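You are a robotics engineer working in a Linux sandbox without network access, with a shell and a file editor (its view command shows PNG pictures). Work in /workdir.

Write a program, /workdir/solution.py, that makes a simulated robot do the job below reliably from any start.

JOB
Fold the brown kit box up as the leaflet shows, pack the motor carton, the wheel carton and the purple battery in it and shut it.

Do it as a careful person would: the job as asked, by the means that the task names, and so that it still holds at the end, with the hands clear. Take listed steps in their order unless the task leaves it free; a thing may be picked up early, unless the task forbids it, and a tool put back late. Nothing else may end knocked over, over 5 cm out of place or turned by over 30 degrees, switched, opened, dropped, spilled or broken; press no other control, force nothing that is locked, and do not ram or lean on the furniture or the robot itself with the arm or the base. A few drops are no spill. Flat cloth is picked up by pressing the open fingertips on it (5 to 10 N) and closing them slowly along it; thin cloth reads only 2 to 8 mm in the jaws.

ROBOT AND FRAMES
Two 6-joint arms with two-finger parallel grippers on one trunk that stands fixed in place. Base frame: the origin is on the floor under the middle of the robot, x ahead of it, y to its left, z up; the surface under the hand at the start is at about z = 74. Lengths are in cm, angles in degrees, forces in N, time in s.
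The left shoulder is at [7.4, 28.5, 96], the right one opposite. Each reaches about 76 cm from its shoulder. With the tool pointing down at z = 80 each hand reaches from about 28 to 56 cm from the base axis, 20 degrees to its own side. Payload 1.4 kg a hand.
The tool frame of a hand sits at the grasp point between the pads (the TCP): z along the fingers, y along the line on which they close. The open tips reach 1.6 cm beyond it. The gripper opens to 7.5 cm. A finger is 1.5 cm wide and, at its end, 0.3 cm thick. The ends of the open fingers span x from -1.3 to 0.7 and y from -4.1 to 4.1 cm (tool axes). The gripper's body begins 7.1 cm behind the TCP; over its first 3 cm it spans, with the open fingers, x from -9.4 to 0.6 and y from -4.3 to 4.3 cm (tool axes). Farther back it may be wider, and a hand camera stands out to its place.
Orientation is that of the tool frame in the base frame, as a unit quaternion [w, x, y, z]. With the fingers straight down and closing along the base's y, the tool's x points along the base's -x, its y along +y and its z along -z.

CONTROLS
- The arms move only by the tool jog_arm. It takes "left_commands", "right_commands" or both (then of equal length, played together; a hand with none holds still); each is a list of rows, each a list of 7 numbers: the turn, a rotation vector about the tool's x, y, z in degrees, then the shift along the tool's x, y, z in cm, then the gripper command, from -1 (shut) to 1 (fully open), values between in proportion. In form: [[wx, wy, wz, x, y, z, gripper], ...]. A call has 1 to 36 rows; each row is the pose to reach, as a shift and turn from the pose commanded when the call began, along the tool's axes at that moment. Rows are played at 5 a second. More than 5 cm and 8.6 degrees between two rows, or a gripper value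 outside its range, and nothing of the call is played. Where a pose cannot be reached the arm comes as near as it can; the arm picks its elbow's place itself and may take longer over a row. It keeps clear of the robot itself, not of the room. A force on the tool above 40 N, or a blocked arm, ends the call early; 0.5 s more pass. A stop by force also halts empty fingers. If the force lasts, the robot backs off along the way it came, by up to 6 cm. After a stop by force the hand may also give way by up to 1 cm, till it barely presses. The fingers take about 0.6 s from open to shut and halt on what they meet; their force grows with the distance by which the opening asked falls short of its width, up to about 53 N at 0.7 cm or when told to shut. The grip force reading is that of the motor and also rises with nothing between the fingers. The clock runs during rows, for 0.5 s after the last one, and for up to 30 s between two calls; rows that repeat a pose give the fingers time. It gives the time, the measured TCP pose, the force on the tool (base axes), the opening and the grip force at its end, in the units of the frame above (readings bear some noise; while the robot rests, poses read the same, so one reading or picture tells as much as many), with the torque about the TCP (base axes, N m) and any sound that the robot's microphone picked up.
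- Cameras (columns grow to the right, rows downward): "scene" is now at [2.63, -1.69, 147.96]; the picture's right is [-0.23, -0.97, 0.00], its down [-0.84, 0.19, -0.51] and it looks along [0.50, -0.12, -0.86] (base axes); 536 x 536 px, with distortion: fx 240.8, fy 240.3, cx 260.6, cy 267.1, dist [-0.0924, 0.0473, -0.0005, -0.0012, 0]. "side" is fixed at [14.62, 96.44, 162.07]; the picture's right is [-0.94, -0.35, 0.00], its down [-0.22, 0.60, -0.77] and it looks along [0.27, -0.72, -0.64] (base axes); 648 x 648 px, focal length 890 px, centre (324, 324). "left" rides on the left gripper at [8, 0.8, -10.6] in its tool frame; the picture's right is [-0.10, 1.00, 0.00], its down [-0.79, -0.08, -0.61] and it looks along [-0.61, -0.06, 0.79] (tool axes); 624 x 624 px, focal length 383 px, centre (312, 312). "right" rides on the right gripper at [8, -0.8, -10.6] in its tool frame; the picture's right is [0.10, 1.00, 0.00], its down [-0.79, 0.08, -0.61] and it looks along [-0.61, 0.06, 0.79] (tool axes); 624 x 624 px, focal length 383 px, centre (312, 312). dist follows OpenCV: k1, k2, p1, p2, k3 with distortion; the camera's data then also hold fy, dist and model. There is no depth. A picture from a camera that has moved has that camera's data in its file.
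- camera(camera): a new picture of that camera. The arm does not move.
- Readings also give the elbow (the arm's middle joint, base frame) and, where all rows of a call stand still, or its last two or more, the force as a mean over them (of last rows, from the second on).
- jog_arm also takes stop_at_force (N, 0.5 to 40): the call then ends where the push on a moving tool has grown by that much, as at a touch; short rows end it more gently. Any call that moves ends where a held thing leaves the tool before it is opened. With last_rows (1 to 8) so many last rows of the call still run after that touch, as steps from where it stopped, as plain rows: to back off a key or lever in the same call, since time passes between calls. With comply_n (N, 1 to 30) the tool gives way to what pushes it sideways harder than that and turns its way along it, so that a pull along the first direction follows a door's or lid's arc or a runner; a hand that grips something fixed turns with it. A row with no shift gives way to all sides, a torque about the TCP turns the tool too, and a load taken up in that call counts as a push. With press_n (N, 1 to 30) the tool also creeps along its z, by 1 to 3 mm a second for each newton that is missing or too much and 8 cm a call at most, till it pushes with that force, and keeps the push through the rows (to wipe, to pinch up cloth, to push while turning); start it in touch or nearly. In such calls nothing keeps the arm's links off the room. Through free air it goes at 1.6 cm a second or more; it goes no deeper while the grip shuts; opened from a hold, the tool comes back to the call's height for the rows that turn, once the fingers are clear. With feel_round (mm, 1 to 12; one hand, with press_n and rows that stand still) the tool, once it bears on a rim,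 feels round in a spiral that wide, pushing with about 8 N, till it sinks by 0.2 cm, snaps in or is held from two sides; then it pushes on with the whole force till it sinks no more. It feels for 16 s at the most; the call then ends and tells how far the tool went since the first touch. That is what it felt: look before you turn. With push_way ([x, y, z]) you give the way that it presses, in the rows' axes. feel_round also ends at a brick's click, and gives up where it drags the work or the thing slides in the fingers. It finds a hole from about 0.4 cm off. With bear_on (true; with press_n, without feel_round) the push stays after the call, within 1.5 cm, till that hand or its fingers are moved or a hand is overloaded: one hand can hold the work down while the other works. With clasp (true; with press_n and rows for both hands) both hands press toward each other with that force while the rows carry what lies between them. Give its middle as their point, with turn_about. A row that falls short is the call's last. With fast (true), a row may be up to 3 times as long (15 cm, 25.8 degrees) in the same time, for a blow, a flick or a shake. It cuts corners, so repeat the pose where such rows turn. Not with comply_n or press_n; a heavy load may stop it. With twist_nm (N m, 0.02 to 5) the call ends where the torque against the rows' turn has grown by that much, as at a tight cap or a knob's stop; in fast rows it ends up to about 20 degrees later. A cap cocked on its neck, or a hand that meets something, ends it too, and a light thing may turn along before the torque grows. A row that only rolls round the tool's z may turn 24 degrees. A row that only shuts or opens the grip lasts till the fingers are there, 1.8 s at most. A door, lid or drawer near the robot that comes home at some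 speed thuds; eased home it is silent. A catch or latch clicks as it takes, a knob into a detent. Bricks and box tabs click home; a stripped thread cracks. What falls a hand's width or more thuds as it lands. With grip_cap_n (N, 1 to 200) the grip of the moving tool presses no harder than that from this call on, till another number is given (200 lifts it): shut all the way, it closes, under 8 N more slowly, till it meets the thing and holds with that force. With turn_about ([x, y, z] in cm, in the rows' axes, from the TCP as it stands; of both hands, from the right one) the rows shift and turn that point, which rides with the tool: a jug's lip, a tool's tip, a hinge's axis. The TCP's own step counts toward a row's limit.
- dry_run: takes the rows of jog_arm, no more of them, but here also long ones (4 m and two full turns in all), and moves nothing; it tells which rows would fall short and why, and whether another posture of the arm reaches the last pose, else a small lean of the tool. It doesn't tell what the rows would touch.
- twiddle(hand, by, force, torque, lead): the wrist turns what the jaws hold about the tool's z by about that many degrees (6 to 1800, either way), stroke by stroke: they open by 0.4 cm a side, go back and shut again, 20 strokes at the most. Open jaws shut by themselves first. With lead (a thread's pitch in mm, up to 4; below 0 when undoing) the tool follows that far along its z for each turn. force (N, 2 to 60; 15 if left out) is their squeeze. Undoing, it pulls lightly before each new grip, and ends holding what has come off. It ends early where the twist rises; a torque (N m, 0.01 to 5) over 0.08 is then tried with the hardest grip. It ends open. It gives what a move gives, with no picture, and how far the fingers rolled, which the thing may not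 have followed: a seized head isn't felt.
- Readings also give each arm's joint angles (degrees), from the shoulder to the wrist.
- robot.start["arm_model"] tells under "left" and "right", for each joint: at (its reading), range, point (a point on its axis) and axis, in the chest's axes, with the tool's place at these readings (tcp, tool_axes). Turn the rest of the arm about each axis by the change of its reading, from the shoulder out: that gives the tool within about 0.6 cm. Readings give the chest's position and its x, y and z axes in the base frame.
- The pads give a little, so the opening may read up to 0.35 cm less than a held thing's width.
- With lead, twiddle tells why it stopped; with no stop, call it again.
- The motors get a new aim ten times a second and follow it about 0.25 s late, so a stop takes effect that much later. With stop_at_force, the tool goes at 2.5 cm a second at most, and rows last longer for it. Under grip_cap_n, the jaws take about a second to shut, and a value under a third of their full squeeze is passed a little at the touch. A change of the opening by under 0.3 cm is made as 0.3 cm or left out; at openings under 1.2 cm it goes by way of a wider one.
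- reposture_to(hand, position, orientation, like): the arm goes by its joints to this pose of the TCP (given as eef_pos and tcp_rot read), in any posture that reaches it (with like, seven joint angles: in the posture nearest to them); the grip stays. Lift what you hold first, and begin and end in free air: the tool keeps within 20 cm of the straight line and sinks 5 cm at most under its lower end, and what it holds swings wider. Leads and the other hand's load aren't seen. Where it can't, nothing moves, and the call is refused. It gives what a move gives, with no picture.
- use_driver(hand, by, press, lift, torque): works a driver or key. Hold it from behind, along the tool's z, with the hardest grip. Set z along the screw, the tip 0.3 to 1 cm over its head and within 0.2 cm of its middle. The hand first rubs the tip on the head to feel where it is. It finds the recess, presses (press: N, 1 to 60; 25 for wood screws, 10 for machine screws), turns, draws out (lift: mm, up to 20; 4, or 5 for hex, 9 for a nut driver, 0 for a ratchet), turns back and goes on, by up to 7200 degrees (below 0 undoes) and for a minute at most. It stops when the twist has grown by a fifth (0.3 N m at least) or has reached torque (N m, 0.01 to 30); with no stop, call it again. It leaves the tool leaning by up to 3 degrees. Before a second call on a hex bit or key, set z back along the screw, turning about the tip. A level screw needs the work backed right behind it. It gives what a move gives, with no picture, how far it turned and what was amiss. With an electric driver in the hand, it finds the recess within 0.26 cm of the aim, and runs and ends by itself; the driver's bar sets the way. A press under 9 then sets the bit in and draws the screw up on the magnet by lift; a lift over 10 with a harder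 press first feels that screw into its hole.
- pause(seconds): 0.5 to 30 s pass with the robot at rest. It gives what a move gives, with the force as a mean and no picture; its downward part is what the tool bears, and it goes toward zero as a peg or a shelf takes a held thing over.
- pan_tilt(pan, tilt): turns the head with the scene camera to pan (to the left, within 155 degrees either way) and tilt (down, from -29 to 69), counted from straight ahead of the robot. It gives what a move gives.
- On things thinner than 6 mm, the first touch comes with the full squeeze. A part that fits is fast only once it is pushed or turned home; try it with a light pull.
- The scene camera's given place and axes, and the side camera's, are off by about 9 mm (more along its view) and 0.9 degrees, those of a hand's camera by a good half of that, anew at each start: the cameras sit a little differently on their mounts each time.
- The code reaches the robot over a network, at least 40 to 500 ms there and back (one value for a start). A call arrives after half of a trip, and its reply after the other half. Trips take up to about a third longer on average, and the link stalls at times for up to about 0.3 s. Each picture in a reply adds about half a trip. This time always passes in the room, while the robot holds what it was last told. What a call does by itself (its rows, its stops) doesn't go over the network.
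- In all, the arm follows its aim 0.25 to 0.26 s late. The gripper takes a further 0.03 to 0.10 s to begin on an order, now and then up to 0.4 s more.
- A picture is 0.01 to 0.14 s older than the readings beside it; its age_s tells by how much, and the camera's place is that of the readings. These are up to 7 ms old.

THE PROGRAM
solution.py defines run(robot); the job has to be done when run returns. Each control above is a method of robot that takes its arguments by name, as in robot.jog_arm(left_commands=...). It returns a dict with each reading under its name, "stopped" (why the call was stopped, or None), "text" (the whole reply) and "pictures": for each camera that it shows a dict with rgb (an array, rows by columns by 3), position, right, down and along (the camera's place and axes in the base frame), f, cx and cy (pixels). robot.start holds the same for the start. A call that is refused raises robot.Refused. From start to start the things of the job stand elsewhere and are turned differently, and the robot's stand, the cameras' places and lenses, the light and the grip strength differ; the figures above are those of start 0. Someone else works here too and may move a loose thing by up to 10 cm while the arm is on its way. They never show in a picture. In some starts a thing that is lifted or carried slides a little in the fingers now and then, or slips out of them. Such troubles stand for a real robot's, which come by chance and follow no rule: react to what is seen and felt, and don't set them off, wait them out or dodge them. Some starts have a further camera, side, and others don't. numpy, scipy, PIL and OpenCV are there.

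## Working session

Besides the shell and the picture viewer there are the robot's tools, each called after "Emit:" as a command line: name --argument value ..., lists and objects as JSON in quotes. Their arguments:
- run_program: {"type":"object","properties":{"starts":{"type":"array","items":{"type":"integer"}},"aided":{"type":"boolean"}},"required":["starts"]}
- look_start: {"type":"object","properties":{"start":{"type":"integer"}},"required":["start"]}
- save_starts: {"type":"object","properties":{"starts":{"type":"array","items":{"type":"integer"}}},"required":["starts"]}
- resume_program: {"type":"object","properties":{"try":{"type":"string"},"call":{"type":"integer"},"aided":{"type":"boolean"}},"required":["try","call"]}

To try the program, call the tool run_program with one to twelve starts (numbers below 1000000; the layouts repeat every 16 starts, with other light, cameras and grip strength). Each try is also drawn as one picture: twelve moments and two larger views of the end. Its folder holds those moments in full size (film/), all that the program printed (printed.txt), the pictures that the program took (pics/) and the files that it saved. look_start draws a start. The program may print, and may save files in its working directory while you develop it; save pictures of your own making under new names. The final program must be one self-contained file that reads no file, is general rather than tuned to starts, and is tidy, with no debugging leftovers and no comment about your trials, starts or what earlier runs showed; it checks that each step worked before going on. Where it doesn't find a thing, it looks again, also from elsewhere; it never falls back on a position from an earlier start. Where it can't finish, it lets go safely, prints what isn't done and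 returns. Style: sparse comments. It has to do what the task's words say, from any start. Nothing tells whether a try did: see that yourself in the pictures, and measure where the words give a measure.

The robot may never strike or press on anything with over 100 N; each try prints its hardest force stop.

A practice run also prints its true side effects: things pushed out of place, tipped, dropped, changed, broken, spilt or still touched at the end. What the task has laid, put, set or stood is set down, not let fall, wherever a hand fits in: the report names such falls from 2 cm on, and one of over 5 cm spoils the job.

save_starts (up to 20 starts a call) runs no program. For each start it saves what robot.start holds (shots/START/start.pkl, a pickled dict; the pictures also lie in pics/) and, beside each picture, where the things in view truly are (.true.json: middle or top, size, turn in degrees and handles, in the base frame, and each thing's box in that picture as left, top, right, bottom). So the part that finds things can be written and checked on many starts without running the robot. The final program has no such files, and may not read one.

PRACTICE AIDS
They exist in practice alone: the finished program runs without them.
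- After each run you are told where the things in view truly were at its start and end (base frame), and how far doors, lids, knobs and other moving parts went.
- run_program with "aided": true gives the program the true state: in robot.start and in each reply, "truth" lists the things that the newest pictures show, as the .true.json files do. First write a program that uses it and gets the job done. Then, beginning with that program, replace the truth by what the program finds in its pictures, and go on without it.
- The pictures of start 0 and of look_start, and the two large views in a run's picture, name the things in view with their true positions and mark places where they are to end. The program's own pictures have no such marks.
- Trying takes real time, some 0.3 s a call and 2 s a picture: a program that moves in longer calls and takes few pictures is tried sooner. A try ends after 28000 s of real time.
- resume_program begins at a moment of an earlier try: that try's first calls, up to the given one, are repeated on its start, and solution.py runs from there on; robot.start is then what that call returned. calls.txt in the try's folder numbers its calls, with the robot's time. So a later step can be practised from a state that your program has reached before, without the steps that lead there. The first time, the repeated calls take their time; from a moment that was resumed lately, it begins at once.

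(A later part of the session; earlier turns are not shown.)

```bash
cd /workdir && cat dev/job.py
```

```text
OTHER = {'left': 'right', 'right': 'left'}
WORKER = {'left': 'right', 'right': 'left'}  # the hand that folds each side wall
P = {}  #DEV
SLIP = 1.15  # the fingertips travel that much farther than the card they drag
LOCKED = {'front wall': 89.5, 'wall top': 84.2, 'inner wall': 95.5, 'left side': 91, 'right side': 91, 'left front ear': 89.6, 'right front ear': 89.6}
sin, cos = lambda a: math.sin(math.radians(a)), lambda a: math.cos(math.radians(a))


class Crease:
    """A crease in the box's frame at a place along it, with the way out along the flat panel and the way it folds."""
    def __init__(s, box, name, along, length):
        parent, hinge, _ = PANELS[name]
        R, t = frames(box.angles)[parent]
        n = V(*hinge[2:], 0)
        s.o = R @ (V(hinge[0], hinge[1], CARD / 2) + abs(np.cross(n, Z)) * along) + t
        s.n, s.up, s.length, s.name = R @ n, R @ Z, length, name
        s.t = np.cross(s.n, s.up)

    def way(s, angle):
        return s.n * cos(angle) + s.up * sin(angle)

    def at(s, angle, radius=None):
        """A point on the outer face of the panel, folded that far."""
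        return s.o + s.way(angle) * (radius or s.length) - s.way(angle + 90) * CARD / 2


def leaning(hand, degrees, out=0):
    """The fingers lean away from the other hand and close across the box."""
    return tool(V(math.tan(math.radians(out)), -SIDE[hand] * math.tan(math.radians(degrees)), -1), SIDE[hand] * Y)


def overlook(box, hand, x=-7):
    """A place above the box from which the hand's camera looks along it."""
    height = max(TABLE + 20, box.outline()[:, 2].max() + 7) if hand == 'left' else TABLE + 20
    return Aim((min(box.place[0] + x, 47 + 2 * SIDE[hand]), box.place[1] + 17 * SIDE[hand] + 2, height), tool(V(0.1, 0, -1), V(x / 50, SIDE[hand], 0)), OPEN)


def home(body, box, hands, x=-7):
    low = {h: body.arm[h].aim.eased() for h in hands if body.arm[h].aim.p[2] < TABLE + 9}
    if low:
        body.go(**{h: aim.shifted(0, 3 * SIDE[h], TABLE + 10 - aim.p[2]) for h, aim in low.items()})
    body.swing(**{h: overlook(box, h, x) for h in hands})


def drag(body, box, goal):
    """Slides the blank under a fingertip of each hand, a limited way towards the goal."""
    table = body.table
    middle = lambda place: V(*Box(*place).at(0, 7.4, 0)[:2], place[2])
    here, way = middle(box.place), middle(goal) - middle(box.place)
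    way[2] = (way[2] + 180) % 360 - 180
    way[2] = np.clip(way[2], -36, 36)
    span = np.abs(np.array([(12, 20), (8, 26.5)]) @ [abs(cos(here[2] + way[2])), abs(sin(here[2] + way[2]))]).max()
    if span > 21:
        way[0] = np.clip(table.things[abs(table.things[:, 1] - here[1]) < 14, 0].min(initial=80) - 30, table.edge + 8, 42) - here[0]
    way[:2] *= min(1, 12 / max(np.linalg.norm(way[:2]), 1))
    stages = [Box(*(m[:2] - rot(Z, m[2])[:2, 1] * 7.4), m[2]) for m in (here + way * t for t in np.linspace(0, SLIP, 5))]
    spots = [(u, v) for u in (-4, 0, 4) for v in (-6, 0, 6, 12, 18, 24)]
    spots += [(u, v) for u in (-11.5, 11.5) for v in (-4, 4) if abs(box.place[2]) > 45]
    choices = {}
    for h in HANDS:
        R = tool(V(0.15, -0.3 * SIDE[h], -1), -X)
        tracks = [[Aim(b.at(*spot, CARD), R) for b in stages] for spot in spots]
        choices[h] = [t for t in tracks if all(a.p[0] > table.edge + 2 and body.arm[h].free(body.arm[h].reachable(a, 7)) for a in t[::2])]
    merit = lambda pair: min(24, *(a.p[1] - b.p[1] for a, b in zip(*pair))) + 0.2 * min(20, *(body.arm[h].room(a) for h, t in zip(HANDS, pair) for a in t[::4]))
    pair = max(itertools.product(*choices.values()), key=merit, default=None)
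    if pair is None:
        raise Trouble('the blank is out of reach')
    paths = {}
    for h, track in zip(HANDS, pair):
        a, b = track[0], track[-1]
        pull = 7 * (0.5 * (b.p - a.p) / max(np.linalg.norm(b.p - a.p), 1) - Z)
        paths[h] = [a.shifted(7 * Z), a, a.but(F=-7 * Z), *(t.but(F=pull) for t in track), b.but(F=pull), b.but(F=-7 * Z), b, b.shifted(4 * Z)]
    body.swing(**{h: p[0] for h, p in paths.items()})
    body.go(**{h: p[1:-2] for h, p in paths.items()}, step=1)
    box.move(*(box.place + (stages[-1].place - box.place) / SLIP))
    state(body, box, 'dragged', *HANDS)  #DEV
    body.go(**{h: p[-2:] for h, p in paths.items()}, step=1)


def holder(box, hand, u, v, lean=40, turn=0, gap=4.0):
    """The aim that sets a hand on the card and presses it down lightly."""
    return box.aim((u, v, CARD), rot(Z, turn) @ leaning(hand, lean), gap, -9 * Z, V(0.6, 0, 1.6))


def push(body, hand, aims, hold, press=18, **options):
    """One hand goes through the aims while the other holds the card down against it; both end with a light load."""
    held = [hold.but(F=-press * Z - a.F * (0.6, 0.6, 0)) for a in aims[:-1]]
    body.go(**{hand: aims, OTHER[hand]: held + [hold]}, **options)


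def land(body, hand, aims, hold):
    """Brings one hand down through the aims and sets the other on the card."""
    body.swing(**{hand: aims[0].eased(5 * Z), OTHER[hand]: hold.eased(5 * Z)})
    body.go(**{hand: aims, OTHER[hand]: [hold.eased(), hold]}, step=1.2)


def leave(body, rise=6):
    body.go(**{h: [a.aim.eased(), a.aim.eased(rise * Z)] for h, a in body.arm.items()}, step=1.5)


def start_far_side(body, box, along=2.9):
    """Starts the far wall's crease by pushing on the edge of its back ear: bent up, the ear is a lever."""
    c, gap = Crease(box, 'right side', 8.33, 4.55), 5.0
    R = rot(c.t, -8) @ leaning('left', 32)
    pad = V(0.6, np.sign(R[:, 1] @ c.n) * gap / 2, 1.6)

    def aim(wall, ear, inward, across, below=0.0):
        edge = c.at(wall) + along * (Y * cos(ear) + c.way(wall + 90) * sin(ear))
        return box.aim(edge - below * Z, R, gap, c.way(wall + 90) * across - c.way(wall) * inward, pad)
    hold = holder(box, 'right', -6.5, 7.3 + along, 35, -40)
    out = box.R @ c.n
    beside = aim(0, 0, 0, -2).shifted(0.6 * out)
    engage = [aim(0, 0, 4, -4)] + [aim(0, 0, 8, -5)] * 3 + [aim(0, 0, 8, -1)]
    land(body, 'left', [beside.eased(Z), beside], hold)
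    state(body, box, 'landed', 'left')  #DEV
    if box.angles['right back ear'] < 12:
        push(body, 'left', engage + [aim(3, 7, 7, 1), aim(8, 24, 6, 2), aim(10, 50, 5, 2), aim(10, 50, 0, 0).shifted(Z)], hold, step=0.7)
        state(body, box, 'ear', 'left')  #DEV
        body.go(left=[aim(10, 50, 0, 0).shifted(2 * out + Z), beside.eased(Z + 0.3 * out), beside], step=1.2)
        state(body, box, 'again', 'left')  #DEV
    sweep = [aim(wall, ear, 9.5, 2.2, 0.5) for wall, ear in ((6, 20), (12, 32), (20, 42), (30, 45), (45, 45), (45, 45))]
    push(body, 'left', engage + sweep + [aim(35, 45, 0, 0).shifted(out)], hold, step=0.6)
    state(body, box, 'start', 'left')  #DEV
    body.go(left=aim(25, 45, 0, 0).shifted(2.5 * out))
    leave(body)
    box.angles.update({'right side': 16, 'right back ear': 18})


def raise_side(body, box, side):
    """Sweeps a started side wall up with a pad against its edge, far enough to be gripped."""
    hand, name = WORKER[side], side + ' side'
    s = SIDE[hand]
    c = Crease(box, name, 2.5 * s, 4.8)
    first = box.angles[name]
    depth = min(c.at(first)[2], 1.3)

    def aim(a):
        gap = np.interp(a, (20, 45, 70), (6, 3.2, 2.4))
        R = rot(c.t, -4 if s > 0 else -12) @ leaning(hand, 32, np.interp(a, (20, 60), (8, 16)) if s > 0 else 0)
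        slope = min(np.interp(a - first, (0, 12), (-25 if first < 16 else -5, 14)), 90 - a)
        force = c.way(180 - slope) * np.interp(a, (25, 50, 90, 110), (8, 6.5, 6.5, 7.5))
        return box.aim(c.at(a) - Z * np.interp(a, (40, 90), (depth, 1.3)), R, gap, force, V(0.6, np.sign(R[:, 1] @ c.n) * gap / 2, 1.6))
    hold = holder(box, OTHER[hand], -5 * s, -2.2 * s, 38, -25 if s > 0 else -5)
    beside = aim(first).eased(0.7 * box.R @ c.n)
    land(body, hand, [beside.shifted(Z), beside], hold)
    angles = np.r_[first, first, np.arange(first, 45, 4), np.arange(50, 111, 10), 110, 110]
    push(body, hand, [aim(a) for a in angles] + [aim(95).eased()], hold, step=0.9)
    state(body, box, 'sweep', hand)  #DEV
    body.go(**{hand: [aim(a).eased() for a in (80, 65, 50)]})
    leave(body)
    box.angles[name] = 50


def wall_grip(box, side, angle, v=7.9, lean=22, tilt=0.0, hand='left'):
    """A hand shut on a side wall, with the floor tilted up about the near crease."""
    wall, near = Crease(box, side + ' side', v, 4.8), Crease(box, 'left side', v, 4.8)
    foot = near.o + rot(wall.t, tilt) @ (wall.o - near.o)
    return box.aim(foot + wall.way(angle) * 2.3, rot(wall.t, angle - 90) @ leaning(hand, lean), 0, -2 * Z, V(0.6, 0, 1.6))


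def take_wall(body, box, side, angle, hand='left', **where):
    """The jaws come down astride a leaning wall and draw it upright; only under a force limit do they follow it that far."""
    grip, now = wall_grip(box, side, angle, hand=hand, **where), box.angles[side + ' side']
    out, low = 4.8 * cos(now), max(4.8 * sin(now) - 2.5, 0.6)
    around = grip.eased(box.R @ V(-SIDE[side] * (out / 2 - 2.3 * cos(angle) - 0.1), 0, low - 2.3)).but(gap=abs(out) + 3.5)
    body.swing(**{hand: around.shifted(7 * Z)})
    body.go(**{hand: around}, step=1)
    body.go(**{hand: around.but(gap=abs(out) + 1)}, rows=2)
    body.go(**{hand: grip}, hold=3, grip_cap_n=50)
    body.go(**{hand: grip}, grip_cap_n=200)
    state(body, box, 'pinched', hand)  #DEV
    if not pinching(body, hand):
        raise Trouble(f'the {side} side was missed')
    return grip


def set_crease(body, seconds=30):
    """A crease that is held shut for a while springs back less."""
    body.call('pause', seconds=seconds)


def bend_side(body, box, side):
    """Bends a side wall far over with the wrist, so that it springs back to upright. The box is turned as the wrist needs it."""
    hand, top = WORKER[side], 152 + 2 * SIDE[side]
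    arm, where = body.arm[hand], dict(hand=hand, v=2.5 * SIDE[hand], lean=10 if hand == 'left' else 41)

    def roll(change):
        b = box.moved(*(box.place + change))
        grips = (wall_grip(b, side, a, **where).but(F=-4 * Z) for a in np.arange(top - 64, top + 1, 4))
        fits = not change.any() or body.table.gap(b.place, (-14, -19), (10, 34)) > 0 and b.place[0] > body.table.edge + 7
        return list(itertools.takewhile(lambda grip: arm.free(grip, 3), grips)) if fits else []
    changes = [V(x, 0, yaw) for x, yaw in itertools.product((0, -2, 2, 4), (0, -4, -8, -12, -16, 5))]
    over = max(map(roll, sorted(changes, key=lambda c: abs(c) @ (1, 0, 0.4))), key=len)
    body.swing(**{OTHER[hand]: overlook(box, OTHER[hand]).shifted(0, -9 * SIDE[hand], 0)})
    upright = take_wall(body, box, side, 88, **where)
    body.go(**{hand: [upright, *over]}, hold=2)
    state(body, box, f'over {top - 68 + 4 * len(over):.0f}', hand)  #DEV
    set_crease(body)
    state(body, box, 'held', hand)  #DEV
    body.go(**{hand: [*over[::-1], upright]})
    let_go(body, hand, 3.5)
    box.angles[side + ' side'] = 87


def tow(body, box, goal):
    """Moves the box by its far wall."""
    where = dict(v=2.5, lean=15)
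    take_wall(body, box, 'right', 88, **where)
    body.go(left=[wall_grip(b, 'right', 88, **where) for b in box.way_to(goal)], hold=2)
    box.move(*goal)
    let_go(body, 'left')


def let_go(body, hand, gap=3.0):
    aim = body.arm[hand].aim.eased()
    body.go(**{hand: [aim, aim.but(gap=gap), aim.but(gap=gap), aim.but(gap=gap).shifted(-6 * aim.R[:, 2])]}, rows=2)


def pinching(body, hand):
    return 0.1 < body.arm[hand].gap < 0.5


def start_near_side(body, box, tilt=70):
    """Holds the near wall on the table and swings the rest of the blank up about its crease."""
    hold = box.aim((-10.9, -3, CARD), leaning('right', 20, 12), 0, -15 * Z, V(0.6, 0, 1.6))
    take_wall(body, box, 'right', 90)
    body.swing(right=hold.eased(5 * Z))
    body.go(right=[hold.eased(), hold.but(F=-9 * Z)], step=1.2)
    swing = [wall_grip(box, 'right', 90 + t / 3, tilt=t).eased() for t in np.linspace(0, tilt, 8)]
    body.go(left=swing, right=hold, hold=4)
    state(body, box, 'tilted', *HANDS)  #DEV
    body.go(left=swing[:2:-1], right=hold)
    body.go(right=[hold.eased(), hold.eased(V(-2, -3, 5))], step=1.2)
    body.go(left=swing[2::-1])
    state(body, box, 'down', *HANDS)  #DEV
    let_go(body, 'left')
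    box.angles['left side'] = 28


def swing_ear(body, box, name, top=168):
    """Swings an ear in over the floor with a shut hand, well past square so that it stays there."""
    hand = 'right' if 'front' in name else 'left'
    first = box.angles[name]
    c = Crease(box, name, 0, 4.2)
    c.o = c.o + c.t * (2.0 - c.o[2]) / c.t[2]
    R = leaning(hand, 31)

    def aim(a, push=1.5, clear=0.0):
        towards = c.way(a + 90)
        reach = max((R @ V(x, y, 0)) @ towards for x in (0.6, -1.6) for y in (0.6, -0.6))
        return box.aim(c.at(a) - towards * (reach + clear), R, 0, towards * push, V(0, 0, 1.6))
    beside = aim(first, 0, 2.0)
    body.swing(**{hand: beside.shifted(7 * Z)})
    body.go(**{hand: beside}, step=1.2)
    body.go(**{hand: [aim(a) for a in np.r_[np.arange(first, top, 12), top, top, top]]}, step=1.2)
    state(body, box, 'ear', hand)  #DEV
    body.go(**{hand: [aim(a, 0) for a in np.linspace(top, 75, 5)] + [aim(75, 0).shifted(7 * Z)]}, step=1.5)
    box.angles[name] = 90


def fold_front_ear(body, box, side):
    take_wall(body, box, side, 82, v=5.5, lean=32)
    swing_ear(body, box.folded({side + ' side': 82}), side + ' front ear')
    body.go(left=wall_grip(box, side, 94, v=5.5, lean=32), hold=2)
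    let_go(body, 'left')
    box.angles.update({side + ' side': 88, side + ' front ear': 90})


def start_front(body, box, tilt=38):
    """Holds the front wall on the table and swings the rest of the box up about its crease."""
    hold = box.aim((2, -12.0, CARD), leaning('right', 36, 6), 0, -13 * Z, V(0.6, 0, 1.6))
    grip = take_wall(body, box, 'right', 90, v=5.5, lean=36)
    body.swing(right=hold.eased(8 * Z))
    body.go(right=[hold.eased(), hold.but(F=-9 * Z)], step=1.2)
    swing = [grip.eased().about(box.at(0, -8.65, 0), box.R @ X, t) for t in np.linspace(0, tilt, 6)]
    body.go(left=swing, right=hold, hold=3)
    state(body, box, 'tilted', *HANDS)  #DEV
    body.go(left=swing[:2:-1], right=hold)
    body.go(right=[hold.eased(), hold.eased(V(0, -5, 8))], step=1.2)
    body.go(left=swing[2::-1] + [grip])
    state(body, box, 'down', *HANDS)  #DEV
    let_go(body, 'left')
    box.angles['front wall'] = 18


def on_flap(box, wall, top, inner, radius, force=0.0, slope=None, room=None, lean=20):
    """The right hand's inner fingertip on the inner wall; with room, the outer one stands that far from the front wall."""
    c = Crease(box.folded({'front wall': wall, 'wall top': top}), 'inner wall', 0, 4.45)
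    front, total = Crease(box, 'front wall', 0, 4.8), wall + top + inner
    R = rot(X, lean) @ tool(V(0.04, 0, -1), -X)
    across = R[:, 1] * np.sign(R[1, 1])
    facing = inner + max(80 - total, 0)
    tip = c.at(inner) - (4.45 - radius) * c.way(facing)
    normal = front.way(wall + 90)
    gap = 0.0 if room is None else np.clip(((tip - front.at(wall)) @ normal + room) / (across @ normal), 0, OPEN)
    along = c.way(facing + 90) if slope is None else Y * cos(slope) + Z * sin(slope)
    return box.aim(tip, R, gap, along * force, V(-0.2, np.sign(R[1, 1]) * (gap / 2 + 0.3 * (total < 160)), 1.6))


def roll_front(body, box):
    """Pushes the front wall upright, rolls the inner wall over the ears, and squeezes the two till the tabs click."""
    wall, top, inner = (box.angles[n] for n in ('front wall', 'wall top', 'inner wall'))
    hold = holder(box, 'left', 0, 3, 38, 0)
    beside = on_flap(box, wall, top, inner, 2.7).shifted(-2 * box.R @ Y)
    land(body, 'right', [beside.eased(2 * Z), beside], hold)
    up = [on_flap(box, a, top + 3, inner + 3, 2.3, 3, room=np.interp(a, (35, 85), (0, 5)) if a > 35 else None) for a in np.arange(wall, 86, 10)]
    over = [on_flap(box, 91, a, 8, 2.2, 4.5, -a * 1.05, 4.6 - a / 25) for a in (10, 25, 40, 55) if a > top]
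    down = [on_flap(box, 91, *row) for row in (
        (70, 9, 2.3, 5.5, -72, 1.8), (85, 10, 2.4, 6.5, -80, 0.9), (92, 22, 2.6, 7, -80, 0.3), (94, 32, 2.8, 7, -75, 0.1, 15),
        (96, 42, 3.3, 6, -70, 0, 8), (96, 52, 4.2, 5, -70, 0, 3))]
    push(body, 'right', up + over + down + down[-1:] * 2, hold, step=0.6)
    body.go(right=astride(box, 0.5, 2.8).shifted(0.9 * box.R @ Y).but(F=-4 * Z), rows=3, hold=2)
    state(body, box, 'low', 'right')  #DEV
    seat_tabs(body, box, 0.5)
    leave(body)


def astride(box, height, gap=0.0):
    return box.aim((0, -8.3, height), tool(V(0.04, 0, -1), -X), gap, V(0, 0, 0), V(-0.2, 0, 1.6))


def seat_tabs(body, box, height):
    """Squeezes the doubled wall and strokes it downward with a light grip, till both tabs have clicked."""
    arm = body.arm['right']
    for _ in range(3):
        body.go(right=astride(box, height), rows=4, hold=3, grip_cap_n=200)
        state(body, box, 'shut', 'right')  #DEV
        body.go(right=astride(box, 0.5).but(F=-14 * Z), hold=4, grip_cap_n=7)
        state(body, box, 'seat', 'right')  #DEV
        if body.clicks >= 2 or arm.gap < 0.5:
            break
        if arm.gap < 1.3:
            height = 3.2
            body.go(right=[astride(box, 0.5), astride(box, 0.5, 1.8), astride(box, height, 1.8)], rows=2, grip_cap_n=200)
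    height = box.local(arm.place())[2]
    body.go(right=[astride(box, height), astride(box, height, OPEN), astride(box, 11, OPEN)], rows=3, grip_cap_n=200)
    box.angles.update(LOCKED)


def lock_front(body, box):
    body.swing(right=astride(box, 9, 4))
    body.go(right=astride(box, 3.2, 3), step=1.2)
    seat_tabs(body, box, 3.2)


def box_grip(box):
    return box.aim((1, -8.3, 1.2), tool(V(0.36, 0, -1), -X), 0, -3 * Z, V(-0.2, 0, 1.6))


def take_box(body, box, goal=None):
    """The right hand shuts on the doubled front wall, to hold the box and to move it to the goal."""
    grip = box_grip(box)
    body.swing(right=grip.eased(7 * Z).but(gap=4))
    body.go(right=grip.eased().but(gap=4), step=1.2)
    body.go(right=grip, hold=4, grip_cap_n=200)
    state(body, box, 'taken', 'right')  #DEV
    if not 0.55 < body.arm['right'].gap < 1.35 or np.linalg.norm(body.arm['right'].place() - grip.p) > 2.5:
        raise Trouble('the front wall was missed')
    if goal is not None:
        slide(body, box, *goal)


def slide(body, box, *goal):
    """Moves the box that the right hand holds over the table; the goal may include a tilt."""
    body.go(right=[box_grip(b) for b in box.way_to(goal)], hold=2)
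    box.move(*goal)


def release_box(body, box):
    if box.tilt:
        slide(body, box, *box.place)
    let_go(body, 'right', 4)


def move_box(body, box, goal):
    take_box(body, box, goal)
    release_box(body, box)


def lid_place(body, box):
    return body.table.spot(box, 39, 10, 13.5, (-12, -14), (14, 34))


def fold_back_ears(body, box):
    take_box(body, box, lid_place(body, box))
    for side in HANDS:
        if box.angles[side + ' back ear'] < 78:
            swing_ear(body, box, side + ' back ear')
    release_box(body, box)


def flap_grip(box, angles, slant=38):
    """The left hand shut on the lid's flap, from its free edge."""
    box = box.folded(angles)
    c = Crease(box, 'lid flap', 0, 3.95)
    way = c.way(box.angles['lid flap'])
    return box.aim(c.o + 1.3 * way, tool(X * sin(slant) - way * cos(slant), -X), 0, (0, 0, 0), V(-0.2, 0, 1.6))


def slope(box):
    return box.angles['back wall'] + box.angles['lid']


def take_flap(body, box):
    """Tips the box forward as far as it takes to get the lid off the table, and shuts the left hand on the flap."""
    take_box(body, box, lid_place(body, box))
    if slope(box) + box.angles['lid flap'] < 28:
        slide(body, box, *box.place, 33 - slope(box) - box.angles['lid flap'])
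    first = flap_grip(box, {'back wall': box.angles['back wall'] - box.tilt / 12})
    body.swing(left=first.shifted(-5 * first.R[:, 2] + 6 * Z).but(gap=OPEN))
    body.go(left=[first.shifted(-5 * first.R[:, 2]).but(gap=OPEN), first.but(gap=OPEN)], step=1.2)
    body.go(left=first, rows=5, hold=3)
    state(body, box, 'pinched', *HANDS)  #DEV
    if not pinching(body, 'left'):
        raise Trouble('the flap was missed')


def lead_flap(body, box, path, **options):
    """Both hands go through rows of tilt, back wall, lid and flap angles and a pull."""
    boxes = [box.moved(*box.place, row[0]) for row in path]
    pulls = [flap_grip(b, dict(zip(('back wall', 'lid', 'lid flap'), row[1:4]))).but(F=b.R @ V(0, -1, 3) * row[4]) for b, row in zip(boxes, path)]
    body.go(left=pulls, right=[box_grip(b) for b in boxes], **options)
    box.move(*box.place, path[-1][0])


def raise_back(body, box):
    take_flap(body, box)
    rows = (0.6, 16, 9, 0, 0), (0.25, 30, 18, 0, 0), (0, 42, 26, 0, 0), (0, 58, 30, -5, 0.5), (0, 78, 34, -14, 1)
    lead_flap(body, box, [(box.tilt * share, *row) for share, *row in rows], hold=2)
    state(body, box, 'up', *HANDS)  #DEV
    lead_flap(body, box, [(0, 56, 28, 0, 0), (0, 38, 10, 0, 0)])
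    let_go(body, 'left', 5)
    release_box(body, box)
    box.angles.update({'back wall': 38, 'lid': 5, 'lid flap': 0})


def fold_flap(body, box, top=124):
    take_flap(body, box)
    lead_flap(body, box, [(0, 33, 5, a, 0) for a in np.linspace(box.angles['lid flap'], top, 11)], hold=2)
    set_crease(body, 15)
    state(body, box, 'flap', *HANDS)  #DEV
    lead_flap(body, box, [(0, 33, 5, a, 0) for a in np.linspace(top, 76, 4)])
    let_go(body, 'left', 4)
    release_box(body, box)
    box.angles.update({'back wall': 33, 'lid': 5, 'lid flap': 73})


def wing_grip(box, side, angle, slant, least=0, gap=0.0, clear=0.0):
    """The left hand's outer pad on a wing of the lid, from the wing's upper end. The jaws are rolled by the least angle or more."""
    c, up = Crease(box, side + ' lid wing', 26, 3.95), frames(box.angles)['lid'][0] @ Y
    way = c.way(max(angle, least))
    R = tool(-up * cos(slant) - way * sin(slant), -way)
    pad = V(0.6, -np.sign(R[:, 1] @ c.way(angle + 90)) * gap / 2, 1.6)
    return box.aim(c.o + 2.2 * c.way(angle) - clear * c.way(angle + 90), R, gap, (0, 0, 0), pad)


def wing_roll(arm, box, side, top=112):
    """The merit of the best roll of a wing that is in reach, the way of the open jaws to it, and the grips along the roll."""
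    now, best = box.angles[side + ' lid wing'], (0, [], [])
    for skip, slant in itertools.product((0, 15, 30, 45), (14, 4, 28, 40, -6)):
        first = now + skip
        around = wing_grip(box, side, now, slant, first, 6, 3 * cos(skip))
        approach = [around.shifted(-4.5 * around.R[:, 2]), around]
        if top - skip / 4 > best[0] + 2 and all(arm.free(aim, 6) for aim in approach):
            angles = np.linspace(first, top, 10)
            grips = list(itertools.takewhile(lambda grip: arm.free(grip, 5), (wing_grip(box, side, a, slant) for a in angles)))
            if grips and angles[len(grips) - 1] - skip / 4 > best[0]:
                approach += [wing_grip(box, side, a, slant, first, 3) for a in np.linspace(now, first, 3)]
                best = angles[len(grips) - 1] - skip / 4, approach, grips
    return best


def wing_place(body, box, side):
    """The place and tilt of the box at which the left wrist can roll that wing; None if it stands about as well."""
    table = body.table
    merit = lambda b: wing_roll(body.arm['left'], b, side)[0] - abs(b.place - box.place) @ (0.5, 0.2, 0.25) - b.tilt / 4
    places = [box.moved(*p, max(steep - slope(box), 0)) for *p, steep in itertools.product((*range(35, 44, 3), box.place[0]), (6, 10), (0, 9, 18), (38, 50))]
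    places = [b for b in places if table.gap(b.place, (-10, -10), (10, 10)) > 0 and b.place[0] > table.edge + 9 and b.outline()[:, 0].min() > STAND[0] + 1.5]
    if not places:
        raise Trouble('there is no room to turn the box')
    best = max(places, key=merit)
    print('wing place', side, V(*best.place, best.tilt, merit(best), merit(box)).round())  #DEV
    return V(*best.place, best.tilt) if merit(best) > merit(box) + 3 else None


def fold_wing(body, box, side):
    """Shuts the left hand on a wing and rolls the wrist."""
    take_box(body, box, wing_place(body, box, side))
    _, approach, grips = wing_roll(body.arm['left'], box, side)
    if not grips:
        raise Trouble(f'the {side} wing is out of reach')
    body.swing(left=approach[0])
    body.go(left=approach[1:], step=1.2)
    body.go(left=grips[0], hold=3, grip_cap_n=50)
    body.go(left=grips[0], grip_cap_n=200)
    state(body, box, f'pinched {len(grips)}', 'left')  #DEV
    if not pinching(body, 'left'):
        raise Trouble(f'the {side} wing was missed')
    body.go(left=grips, right=box_grip(box).but(F=-10 * Z), hold=2)
    set_crease(body, 10)
    state(body, box, 'wing', *HANDS)  #DEV
    body.go(left=grips[::-1][:6])
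    let_go(body, 'left', 4)
    release_box(body, box)
    box.angles[side + ' lid wing'] = 60


def press_wing(body, box, side):
    """One fingertip pins the lid to the table, and the shutting jaws draw the other over the wing and press it flat."""
    inward = X * SIDE[side]

    def aim(gap, down=0.0, share=0.0, pin=3.6):
        lean = np.interp(gap, (1.8, 3.0, 5, OPEN), (14, 28, 29, 11))
        R = tool(-inward * sin(lean) - Z * cos(lean), Y)
        lid, place = frames({n: box.angles[n] * share for n in ('back wall', 'lid')})['lid']
        force = down * (np.interp(gap, (2, 3.5, 5, 6.5), (0, 0.15, 0.15, 0)) * inward - Z)
        return box.aim(lid @ (V(0, 22.5, CARD) - pin * inward) + place, R, gap, force, V(0, np.sign(R[:, 1] @ inward) * gap / 2, 1.6))
    wide = max(2.9 + 3.95 * cos(box.angles[side + ' lid wing']), 3.6)
    take_box(body, box, lid_place(body, box))
    body.swing(left=aim(OPEN, 0, 1, wide).shifted(8 * Z))
    hover = [aim(OPEN, 0, share, pin).shifted(0.7 * Z) for share, pin in ((1, wide), (0.5, wide), (0, wide), (0, 3.3))]
    body.go(left=hover, step=1.2, hold=2)
    body.go(left=[aim(OPEN), aim(OPEN, 14)], hold=1)
    state(body, box, 'pinned', 'left')  #DEV
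    over = [aim(gap, 22) for gap in np.arange(7, 1.7, -0.4)]
    body.go(left=over + over[-1:] * 5 + [aim(1.8, 12)])
    state(body, box, 'pressed', 'left')  #DEV
    body.go(left=[aim(gap, 10) for gap in (3, 4, 5, 6, OPEN)] + [aim(OPEN), aim(OPEN).shifted(9 * Z)])
    release_box(body, box)
    box.angles.update({side + ' lid wing': 96, 'back wall': 1, 'lid': 1})


def on_lid(box, back, lid, radius, force=0.0, ahead=0.0):
    """The left hand's shut fingertips on the outside of the lid."""
    c = Crease(box.folded({'back wall': back}), 'lid', 0, radius)
    lean = np.interp(box.tilt + back + lid, (50, 100, 180), (58, 48, 25)) + box.tilt
    R = rot(X, -lean) @ tool(V(0.5, 0, -1), -X)
    return box.aim(c.at(lid) - 0.3 * c.way(lid + 90), R, 0, force * c.way(lid + 90) - ahead * Y, V(-0.2, 0, 1.6))


def round_lid(box, aim):
    """The left hand drawn back from the lid, and from there raised upright above it."""
    back = aim.eased(rot(Z, box.place[2]) @ V(0, 7, 2))
    return back, back.shifted(10 * Z).but(R=tool(V(0.2, -0.4, -1), -X))


def shoehorn(box, lean):
    """The right hand astride the front wall: the outer finger is a stop for the box, the back of the inner one leads the flap in."""
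    R, gap = rot(X, lean) @ tool(V(0.3, 0, -1), -X), 1.22 + lean / 40
    return box.aim((1, -8.9, 4.2), R, gap, Y, V(-0.2, -np.sign(R[1, 1]) * gap / 2, 1.6))


def shut_lid(body, box):
    """Pushes the lid over from behind, by short moves so as to notice a jam. The shoehorn is steepened once the flap has met it."""
    back, lid = box.angles['back wall'], box.angles['lid']
    height = lambda: box.local(body.arm['left'].place())[2]
    horn = shoehorn(box, 35)
    body.swing(right=horn.eased(box.R @ V(0, -3, 6)))
    body.go(right=[horn.eased(box.R @ V(0, -1, 0.5)), horn.eased()], step=1)
    behind = on_lid(box, back - 10, lid, 14)
    body.swing(left=round_lid(box, behind)[1])
    body.go(left=[round_lid(box, behind)[0], behind])
    up = [on_lid(box, *row) for row in ((back + 8, lid + 6, 13.5, 1), (62, 24, 12, 1.5), (78, 26, 9, 2.5), (90, 28, 6.5, 3.5)) if row[0] > back]
    body.go(left=up, right=horn, step=1.2, hold=2)
    body.go(left=[on_lid(box, 90, a, 6.5, 4, 1.5) for a in (35, 44, 52, 58)], step=0.7, hold=2)
    state(body, box, 'down', *HANDS)  #DEV
    clear = height() < 10.1
    for lean, angle, force in ((35, 65, 4), (27, 72, 7), (19, 77, 10), (19, 81, 14), (13, 82, 19)) * clear:
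        horn = shoehorn(box, lean)
        body.go(left=on_lid(box, 90, angle, 6.5, force, 1.5), right=horn, rows=3, hold=2)
        state(body, box, f'lean {lean} {force}', *HANDS)  #DEV
        if height() < 6.4:
            body.go(left=on_lid(box, 90, 90, 6.5, 12), right=horn.eased(-2.7 * horn.R[:, 2]), rows=6, hold=3)
            state(body, box, 'pressed', *HANDS)  #DEV
            leave(body, 10)
            box.angles.update({'back wall': 88, 'lid': 93, 'lid flap': 86})
            return
    body.go(left=[on_lid(box, *row) for row in ((90, 60, 6.5), (90, 28, 6.5), (70, 20, 9), (45, 10, 13))])
    body.go(left=list(round_lid(box, body.arm['left'].aim)), right=horn.eased(-8 * horn.R[:, 2]))
    box.angles.update({'back wall': 50, 'lid': 38 if clear else 22})
    raise Trouble('the lid jammed')
```

```bash
cd /workdir && cat dev/kin.py dev/model.py dev/body.py
```

```text
import collections
import contextlib
import itertools
import math
import re

import cv2
import numpy as np
from scipy.fft import fft2, ifft2
from scipy.optimize import least_squares
from scipy.spatial.transform import Rotation as Rot

X, Y, Z = np.eye(3)
DOWN = np.diag([-1.0, 1.0, -1.0])
HANDS = ('left', 'right')
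SIDE = {'left': 1.0, 'right': -1.0}
LIMITS = np.array([[-148, 173], [-88, 118], [35, 175], [-88, 88], [2, 178], [-118, 118]], float)
V = lambda *a: np.array(a, float)


def quat_R(q):
    return Rot.from_quat([q[1], q[2], q[3], q[0]]).as_matrix()


def R_quat(R):
    q = Rot.from_matrix(R).as_quat()
    return [float(v) for v in (q[3], q[0], q[1], q[2])]


def unit(v):
    v = np.asarray(v, float)
    return v / np.linalg.norm(v)


def rot(axis, deg):
    return cv2.Rodrigues(unit(axis) * math.radians(deg))[0]


def rotvec(R):
    return np.degrees(Rot.from_matrix(R).as_rotvec())


TOOL0 = np.array([[0, 0, 1.0], [0, 1, 0], [-1, 0, 0]])


def fk(h, q, links=False):
    s = SIDE[h]
    R1 = rot(Z, -s * q[0])
    sh = V(6, 30 * s, 96) + R1 @ V(2, 0, 0)
    el = sh + R1 @ rot(Y, q[1]) @ V(0, 0, 26.4)
    R3 = R1 @ rot(Y, q[1] + q[2] - 90)
    j4 = el + R3 @ V(24.5, 0, 6)
    R4 = R3 @ rot(Y, q[3])
    w = j4 + R4 @ V(7.4, 0, 0)
    R = R4 @ rot(Z, s * (q[4] - 90)) @ rot(X, -s * q[5]) @ TOOL0
    p = w + R @ V(4.4, 0, 16.63)
    return (p, R, (sh, el, j4, w, R4)) if links else (p, R)


def ik(h, p, R):
    s = SIDE[h]
    w = p - R @ V(4.4, 0, 16.63) - V(6, 30 * s, 96)
    yaw = math.degrees(math.atan2(w[1], w[0]))
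    Rl = rot(Z, -yaw) @ R
    z = Rl[:, 2]
    side = math.degrees(math.asin(np.clip(z[1], -1, 1)))
    pitch = math.atan2(-z[2], z[0])
    r = math.hypot(w[0], w[1]) - 2 - 7.4 * math.cos(pitch)
    u = w[2] + 7.4 * math.sin(pitch)
    a, b, d = 26.4, math.hypot(24.5, 6), math.hypot(r, u)
    if d > a + b - 0.05 or d < 5:
        return None
    q2 = 90 - math.degrees(math.atan2(u, r) + math.acos((a * a + d * d - b * b) / (2 * a * d)))
    q3 = 180 - math.degrees(math.acos((a * a + b * b - d * d) / (2 * a * b))) + math.degrees(math.atan2(6, 24.5))
    pitch = math.degrees(pitch)
    M = (rot(Y, pitch) @ rot(Z, side)).T @ Rl @ TOOL0.T
    roll = math.degrees(math.atan2(M[2, 1], M[1, 1]))
    return V(-s * yaw, q2, q3, pitch + 90 - q2 - q3, 90 + s * side, -s * roll)


def margin(h, p, R):
    q = ik(h, p, R)
    return -99.0 if q is None else float(min((q - LIMITS[:, 0]).min(), (LIMITS[:, 1] - q).min()))


def jacobian(h, q):
    p, R = fk(h, q)
    J = np.zeros((6, 6))
    for j in range(6):
        p2, R2 = fk(h, q + 0.01 * np.eye(6)[j])
        J[:3, j] = (p2 - p) / 0.01
        J[3:, j] = rotvec(R2 @ R.T) / 0.01
    return J


def turned(vector):
    return cv2.Rodrigues(np.radians(np.asarray(vector, float)))[0]


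def tool(z, x):
    """The tool's axes with the fingers along z and the camera's side towards x."""
    z = unit(z)
    x = unit(np.asarray(x, float) - z * (z @ x))
    return np.column_stack([x, np.cross(z, x), z])

# The kit box in its own frame: u across, v towards the lid, w up, from the middle of the floor's underside.
CARD = 0.3


def _panels():
    both = lambda half: half + [(-u, v) for u, v in half[::-1]]
    P = {
        'floor': (None, None, both([(9.15, -8.65), (9.15, 8.62)])),
        'front wall': ('floor', (0, -8.65, 0, -1), both([(9.22, -13.45), (9.22, -8.65)])),
        'wall top': ('front wall', (0, -13.45, 0, -1), both([(8.85, -14.15), (8.85, -13.45)])),
        'inner wall': ('wall top', (0, -14.15, 0, -1), both([(3.2, -18.6), (3.4, -19.0), (6.6, -19.0), (6.8, -18.6), (8.6, -18.6), (8.8, -14.15)])),
        'back wall': ('floor', (0, 8.62, 0, 1), both([(9.15, 8.62), (9.15, 13.5)])),
        'lid': ('back wall', (0, 13.5, 0, 1), both([(8.7, 13.5), (8.7, 29.75)])),
        'lid flap': ('lid', (0, 29.75, 0, 1), both([(8.2, 29.75), (7.0, 33.7)])),
    }
    for name, s in (('left', -1), ('right', 1)):
        m = lambda pts: [(s * u, v) for u, v in pts][::s]
        P[name + ' side'] = ('floor', (s * 9.15, 0, s, 0), m([(9.15, -8.3), (13.95, -8.3), (13.95, 8.33), (9.15, 8.33)]))
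        P[name + ' front ear'] = (name + ' side', (0, -8.3, 0, -1), m([(9.4, -14.2), (12.7, -14.2), (13.7, -12.3), (13.7, -8.3), (9.4, -8.3)]))
        P[name + ' back ear'] = (name + ' side', (0, 8.33, 0, 1), m([(9.4, 8.33), (13.7, 8.33), (13.7, 12.0), (12.7, 13.8), (9.4, 13.8)]))
        P[name + ' lid wing'] = ('lid', (s * 8.7, 0, s, 0), m([(8.7, 14.1), (9.8, 14.5), (11.4, 16.15), (12.65, 18.4), (12.65, 27.5), (8.7, 29.0)]))
    return {n: (p, h, np.array(q, float)) for n, (p, h, q) in P.items()}


PANELS = _panels()
NAMES = list(PANELS)
SLOTS = [np.array([(s * 3.15, -8.25), (s * 3.15, -7.72), (s * 6.85, -7.72), (s * 6.85, -8.25)][::s]) for s in (-1, 1)]


def frames(angles):
    """For each panel the turn and shift that take it from the flat blank to its place. Angles may be arrays."""
    F = {'floor': (np.eye(3), np.zeros(3))}
    for n, (parent, hinge, _) in PANELS.items():
        if parent:
            R, t = F[parent]
            u, v, du, dv = hinge
            at, K = V(u, v, CARD / 2), np.array([[0, 0, -du], [0, 0, -dv], [du, dv, 0]])
            a = np.radians(angles.get(n, 0.0))[..., None, None]
            H = np.eye(3) + np.sin(a) * K + (1 - np.cos(a)) * (K @ K)
            F[n] = R @ H, t + (R @ (at - H @ at)[..., None])[..., 0]
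    return F


def _sites(step=1.3):
    """Short pieces of the cut edges and creases: panel, middle, half length as a vector, and the child for a crease."""
    out = []
    for k, (n, (parent, hinge, poly)) in enumerate(PANELS.items()):
        for ring in [poly] + (SLOTS if n == 'floor' else []):
            for a, b in zip(ring, np.roll(ring, -1, 0)):
                length = np.linalg.norm(b - a)
                count = max(1, round(length / step))
                for i in range(count if length > 0.8 else 0):
                    mid = a + (b - a) * (i + 0.5) / count
                    on = [c for c, (p, h, _) in PANELS.items() if n in (c, p) and h and abs((mid - h[:2]) @ h[2:]) < 0.01]
                    if n not in on:
                        out.append((k, *mid, CARD / 2, *((b - a) / count / 2), 0, NAMES.index(on[0]) if on else -1))
    out = np.array(out)
    return out[:, 0].astype(int), out[:, 1:4], out[:, 4:7], out[:, 7].astype(int)


SITE_PANEL, SITE_AT, SITE_HALF, SITE_CHILD = _sites()


def inside(poly, q):
    a, b = poly[:, None], np.roll(poly, -1, 0)[:, None]
    with np.errstate(divide='ignore', invalid='ignore'):
        cross = ((a[..., 1] > q[:, 1]) != (b[..., 1] > q[:, 1])) & (
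            q[:, 0] < a[..., 0] + (q[:, 1] - a[..., 1]) * (b[..., 0] - a[..., 0]) / (b[..., 1] - a[..., 1]))
    return cross.sum(0) % 2 == 1


def hidden(F, eye, P, slack=0.5):
    """Which of the points P some panel hides from the eye."""
    out, far = False, np.linalg.norm(P - eye, axis=-1)
    for n, (R, t) in F.items():
        e, q = np.broadcast_arrays((eye - t)[..., None, :] @ R, (P - t[..., None, :]) @ R)
        with np.errstate(divide='ignore', invalid='ignore'):
            s = (CARD / 2 - e[..., 2]) / (q[..., 2] - e[..., 2])
        cut = (s > 0) & ((1 - s) * far > slack) & (abs(q[..., 2] - CARD / 2) > 0.2)
        if cut.any():
            cut[cut] = inside(PANELS[n][2], e[cut][:, :2] + (q[cut] - e[cut])[:, :2] * s[cut][:, None])
        out = out | cut
    return out


TABLE = 74.0
OPEN = 7.5
TIP = V(0, 0, 1.6)
SLACK = V(0.26, 1.25, 0.76, 0.71, 0.70, 0.63)  # degrees that friction keeps each joint short of its command
STIFF = V(80, 80, 80, 10, 10, 10)  # N m per radian
BULK = V(1.8, 1.8, 1.8, 1.8, 3, 4.5, 3.5, 3.7, 4, 5, 3.5)
STAND = V(16, 89.3)  # front and top of the plate that the arms stand on
MAST = V(3, 5)  # half depth and half width of the post that bears the head
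FLEX = 0.1  # share of a joint's give under load that its reading does not show


class Trouble(Exception):
    pass


class Aim:
    """A true pose of the tool, given by the place p of its point `at`, with the opening and the force to exert there."""
    def __init__(s, p, R, gap=0.0, F=(0, 0, 0), at=TIP):
        s.p, s.R, s.gap, s.F, s.at = np.array(p, float), R, gap, np.array(F, float), np.array(at, float)

    @property
    def tcp(s):
        return s.p - s.R @ s.at

    def but(s, **changes):
        return Aim(**{**vars(s), **changes})

    def on(s, at):
        return s.but(p=s.tcp + s.R @ at, at=at)

    def shifted(s, *d):
        return s.but(p=s.p + np.ravel(d))

    def eased(s, shift=0.0):
        return s.but(p=s.p + shift, F=np.zeros(3))

    def about(s, point, axis, degrees):
        turn = rot(axis, degrees)
        return s.but(p=point + turn @ (s.p - point), R=turn @ s.R)

    def towards(s, other, t):
        mix = lambda a, b: a + (b - a) * t
        return Aim(mix(s.p, other.p), s.R @ turned(rotvec(s.R.T @ other.R) * t), mix(s.gap, other.gap), mix(s.F, other.F), mix(s.at, other.at))


class Arm:
    """One arm, with the measured errors of its joints and of its camera's mount."""
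    def __init__(s, name, reading):
        s.name = name
        s.offset, s.mount, s.blind, s.table = np.zeros(6), np.zeros(6), False, None
        s.slack, s.sag, s.lags = SLACK.copy(), np.zeros(6), []
        s.read(reading)
        s.rest()

    def read(s, reading):
        q = ik(s.name, np.array(reading[s.name + '_eef_pos'], float), quat_R(reading[s.name + '_tcp_rot']))
        s.q = np.delete(reading[s.name + '_joint angles'], 2) if q is None else q
        s.gap = reading[s.name + '_finger_gap']

    def rest(s):
        s.sent, s.way, s.unsure = s.q, np.zeros(6), True
        s.aim = Aim(*fk(s.name, s.q + s.offset), s.gap, at=np.zeros(3)).on(TIP)

    def strain(s):
        """Degrees by which the load keeps each joint from its command."""
        return s.sent + s.sag - s.q - s.way * s.slack

    def pose(s):
        return fk(s.name, s.q + s.offset - FLEX * s.strain())

    def place(s, at=None):
        p, R = s.pose()
        return p + R @ (s.aim.at if at is None else at)

    def joints(s, aim):
        q = ik(s.name, aim.tcp, aim.R)
        return None if q is None else q - s.offset

    def room(s, aim):
        """Degrees left to the nearest joint limit."""
        q = s.joints(aim)
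        return -99.0 if q is None else min((q - LIMITS[:, 0]).min(), (LIMITS[:, 1] - q).min())

    def margin(s, aim):
        """The room in the joints, or less if camera or wrist come near the robot itself, the leaflet or the wall."""
        room = s.room(aim)
        if room < 1:
            return room - 50
        balls = s.bulk(aim)
        gaps = np.minimum(*(np.linalg.norm(np.maximum(beyond, 0), axis=1) for beyond in (balls[:, ::2] - STAND, abs(balls[:, :2]) - MAST)))
        if s.table:
            gaps = np.minimum(gaps, s.table.clearance(balls))
        return min(room, 4 * (gaps - BULK).min())

    def free(s, aim, room=6):
        return s.margin(aim) > room

    def bulk(s, aim):
        """The middles of balls with the radii BULK that stand for fingers, camera, gripper, wrist and forearm."""
        p, axes, (_, elbow, bend, wrist, R) = fk(s.name, s.joints(aim), True)
        fingers = [(x, y * aim.gap, z) for x, z in ((-1.5, -3), (-6, -6)) for y in (-0.5, 0.5)]
        hand = p + np.array(fingers + [(8, 0, -11), (-4.4, 0, -9), (-4.4, 0, -13)]) @ axes.T
        return np.vstack([hand, wrist, wrist + 5.5 * R[:, 2], bend, 0.7 * bend + 0.3 * elbow])

    def reachable(s, aim, room=4):
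        """The aim, with the fingers tipped outward, upright or inward as far as the arm needs it."""
        axes = np.cross(aim.p - (6, 30 * SIDE[s.name], 0), Z), np.cross(Z, aim.R[:, 2]) + 1e-6, Y
        best = -50, aim
        for tip, axis in itertools.product(range(25), axes):
            tipped = aim.but(R=rot(axis, tip) @ aim.R)
            margin = s.margin(tipped)
            if margin > room:
                return tipped
            if margin - tip / 8 > best[0]:
                best = margin - tip / 8, tipped
        return best[1]

    def levers(s, q, at):
        J = jacobian(s.name, q + s.offset)
        return 0.573 * J[:3].T + np.cross(J[3:].T, fk(s.name, q + s.offset)[1] @ at / 100)

    def commands(s, aims):
        """Joint commands that reach the aims against friction and press with their force."""
        before, way, out = s.joints(s.aim), s.way, []
        for aim in (s.reachable(a, 1.5) for a in aims):
            if s.room(aim) < 1.0:
                raise Trouble(f'the {s.name} hand cannot reach {aim.p.round(1)}')
            q = s.joints(aim)
            way, before = np.clip(way + (q - before) / 0.15, -1, 1), q
            push = np.degrees(s.levers(q, aim.at) @ aim.F / STIFF) * (1 + FLEX) if aim.F.any() else 0
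            out.append((np.clip(q + way * s.slack - s.sag + push, LIMITS[:, 0] + 0.3, LIMITS[:, 1] - 0.3), way, aim))
        return out

    def learn(s):
        """Refits friction and sag from where the arm has come to rest in free air."""
        s.lags.append((s.way, s.q - s.sent + s.way * SLACK))
        way, lag = map(np.array, zip(*s.lags[-30:]))
        for j in range(6):
            A = np.c_[-way[:, j], np.ones(len(way))] * (abs(way[:, j, None]) > 0.9)
            more, s.sag[j] = np.linalg.solve(A.T @ A + np.diag([0.7, 1.5]), A.T @ lag[:, j])
            s.slack[j] = SLACK[j] + more

    def force(s):
        """The force exerted at the aim's point, from the joints' springs less their friction."""
        torque = STIFF * np.radians(s.strain())
        w = 1 / (STIFF * np.radians(s.slack))
        return np.linalg.lstsq(s.levers(s.q, s.aim.at) * w[:, None], torque * w, rcond=None)[0]

    def camera(s, q, eye, offset=None, mount=None):
        p, R = fk(s.name, q + (s.offset if offset is None else offset))
        mount = s.mount if mount is None else mount
        return p + R @ (eye[0] + mount[:3]), R @ turned(mount[3:]) @ eye[1]


class Body:
    def __init__(s, robot):
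        s.robot, s.head, s.table, s.clicks = robot, None, None, 0
        s.arm = {h: Arm(h, robot.start) for h in HANDS}

    def use(s, table):
        s.table = table
        for arm in s.arm.values():
            arm.table = table

    def call(s, control, **arguments):
        try:
            reply = getattr(s.robot, control)(**arguments)
        except s.robot.Refused as why:
            raise Trouble(f'{control} was refused: {why}')
        s.clicks += sum(line.count('click') for line in reply['text'].splitlines() if line.startswith('heard'))
        for arm in s.arm.values():
            if arm.name + '_eef_pos' in reply:
                arm.read(reply)
        return reply

    def settle(s, hand, aim):
        """Goes to the aim through free air, and so learns the commanded pose anew."""
        arm = s.arm[hand]
        before, goal = arm.q, arm.joints(aim)
        if goal is None:
            raise Trouble(f'the {hand} hand cannot reach {aim.p.round(1)}')
        p, R = fk(hand, goal)
        s.call('reposture_to', hand=hand, position=p.tolist(), orientation=R_quat(R))
        arm.sent, arm.way, arm.unsure = goal, np.clip((goal - before) / SLACK, -1, 1), False
        arm.aim = Aim(*arm.pose(), arm.aim.gap, at=np.zeros(3)).on(TIP)

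    def recover(s, hands=HANDS):
        """Draws the hands back from whatever they touch."""
        hands = [h for h in hands if s.arm[h].unsure or s.arm[h].aim.p[2] < TABLE + 19.5]
        rows = {h + '_commands': [[0, 0, 0, 0, 0, -back, min(s.arm[h].gap + 1.5, OPEN) / 3.75 - 1] for back in (0, 0, 2, 4, 6)] for h in hands}
        if rows:
            s.call('jog_arm', **rows, grip_cap_n=200)
        for h in hands:
            arm = s.arm[h]
            for shift in (0, 2, 5), (4, 4, 4), (2, 9, 8):
                arm.rest()
                with contextlib.suppress(Trouble):
                    s.settle(h, arm.reachable(arm.aim.shifted(V(1, SIDE[h], 1) * shift)))
                    break

    def go(s, step=2.0, turn=4.5, rows=1, hold=0, by_joints=False, **options):
        """Moves the named hands together through an aim or a list of aims each."""
        goals = {h: options.pop(h) for h in HANDS if h in options}
        goals = {h: [s.arm[h].aim, *map(s.arm[h].reachable, g if isinstance(g, list) else [g])] for h, g in goals.items()}
        paths = {h: [] for h in goals}
        for k in range(max(map(len, goals.values())) - 1):
            legs = {h: (g[min(k, len(g) - 1)], g[min(k + 1, len(g) - 1)]) for h, g in goals.items()}
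            n = max(max(np.linalg.norm(b.tcp - a.tcp) / step, np.linalg.norm(rotvec(a.R.T @ b.R)) / turn,
                        np.linalg.norm(b.F - a.F) / 2.5, rows) for a, b in legs.values())
            for h, (a, b) in legs.items():
                shares = np.linspace(0, 1, math.ceil(n) + 1)[1:]
                if by_joints:
                    q0, q1 = ik(h, a.tcp, a.R), ik(h, b.tcp, b.R)
                    if q1 is None:
                        raise Trouble(f'the {h} hand cannot reach {b.p.round(1)}')
                    paths[h] += [Aim(*fk(h, q0 + (q1 - q0) * t), b.gap, at=np.zeros(3)).on(b.at) for t in shares]
                else:
                    paths[h] += [a.towards(b, t) for t in shares]
        return s.play({h: p + p[-1:] * hold for h, p in paths.items()}, **options)

    def play(s, paths, carrying=False, **options):
        """Plays the aims row by row. Card sliding between the fingers ends a call, but only counts as a loss when carrying."""
        hands = list(paths)
        now, plan = [(s.arm[h].sent,) for h in hands], []
        for k, row in enumerate(zip(*[s.arm[h].commands(paths[h]) for h in hands])):
            poses = [(fk(h, a[0]), fk(h, b[0])) for h, a, b in zip(hands, now, row)]
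            n = math.ceil(max(max(np.linalg.norm(a[0] - b[0]) / 4.6, np.linalg.norm(rotvec(a[1].T @ b[1])) / 8.0, 1) for a, b in poses))
            plan += [(k, [(a[0] + (b[0] - a[0]) * (i + 1) / n, *b[1:]) for a, b in zip(now, row)]) for i in range(n)]
            now = row
        size = math.ceil(len(plan) / math.ceil(len(plan) / 36))
        for first in range(0, len(plan), size):
            numbers, part = zip(*plan[first:first + size])
            commands = {}
            for k, h in enumerate(hands):
                p0, R0 = fk(h, s.arm[h].sent)
                rows = [(*fk(h, row[k][0]), row[k][2].gap) for row in part]
                commands[h + '_commands'] = [[*rotvec(R0.T @ R).tolist(), *(R0.T @ (p - p0)).tolist(), float(np.clip(gap / 3.75 - 1, -1, 1))]
                                             for p, R, gap in rows]
            reply = s.call('jog_arm', **commands, **options)
            for h, last in zip(hands, part[-1]):
                s.arm[h].sent, s.arm[h].way, s.arm[h].aim = last
            if reply['stopped'] or 'out of reach' in reply['text']:
                paths = {h: paths.get(h, [arm.aim] * len(paths[hands[0]])) for h, arm in s.arm.items()}
                for arm in s.arm.values():
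                    arm.rest()
                row = re.search(r'row (\d+)', reply['stopped'] or '')
                if carrying or not row or 'left the tool' not in reply['stopped']:
                    raise Trouble(reply['stopped'] or 'a move fell short')
                done = numbers[min(int(row.group(1)), len(part)) - 1]
                return s.play({h: p[done + 1:] or p[-1:] for h, p in paths.items()}, **options)
        return reply

    def swing(s, **goals):
        s.go(step=3.0, turn=5.5, hold=2, by_joints=True, **goals)
        for h in goals:
            arm = s.arm[h]
            if arm.unsure or abs(arm.strain()).max() > 2:
                s.settle(h, arm.aim)
            else:
                arm.learn()

    def view(s, camera):
        view = cardish(View(s.call('camera', camera=camera)['pictures'][camera]))
        view.arm = s.arm.get(camera)
        if view.arm:
            view.q = view.arm.q
            p, R = fk(camera, view.q)
            view.eye = R.T @ (view.p - p), R.T @ view.R
            view.p, view.R = view.arm.camera(view.q, view.eye)
            view.free *= ~np.array(view.arm.blind)
        elif s.head:
            view.p, view.R = s.head
        return view
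```

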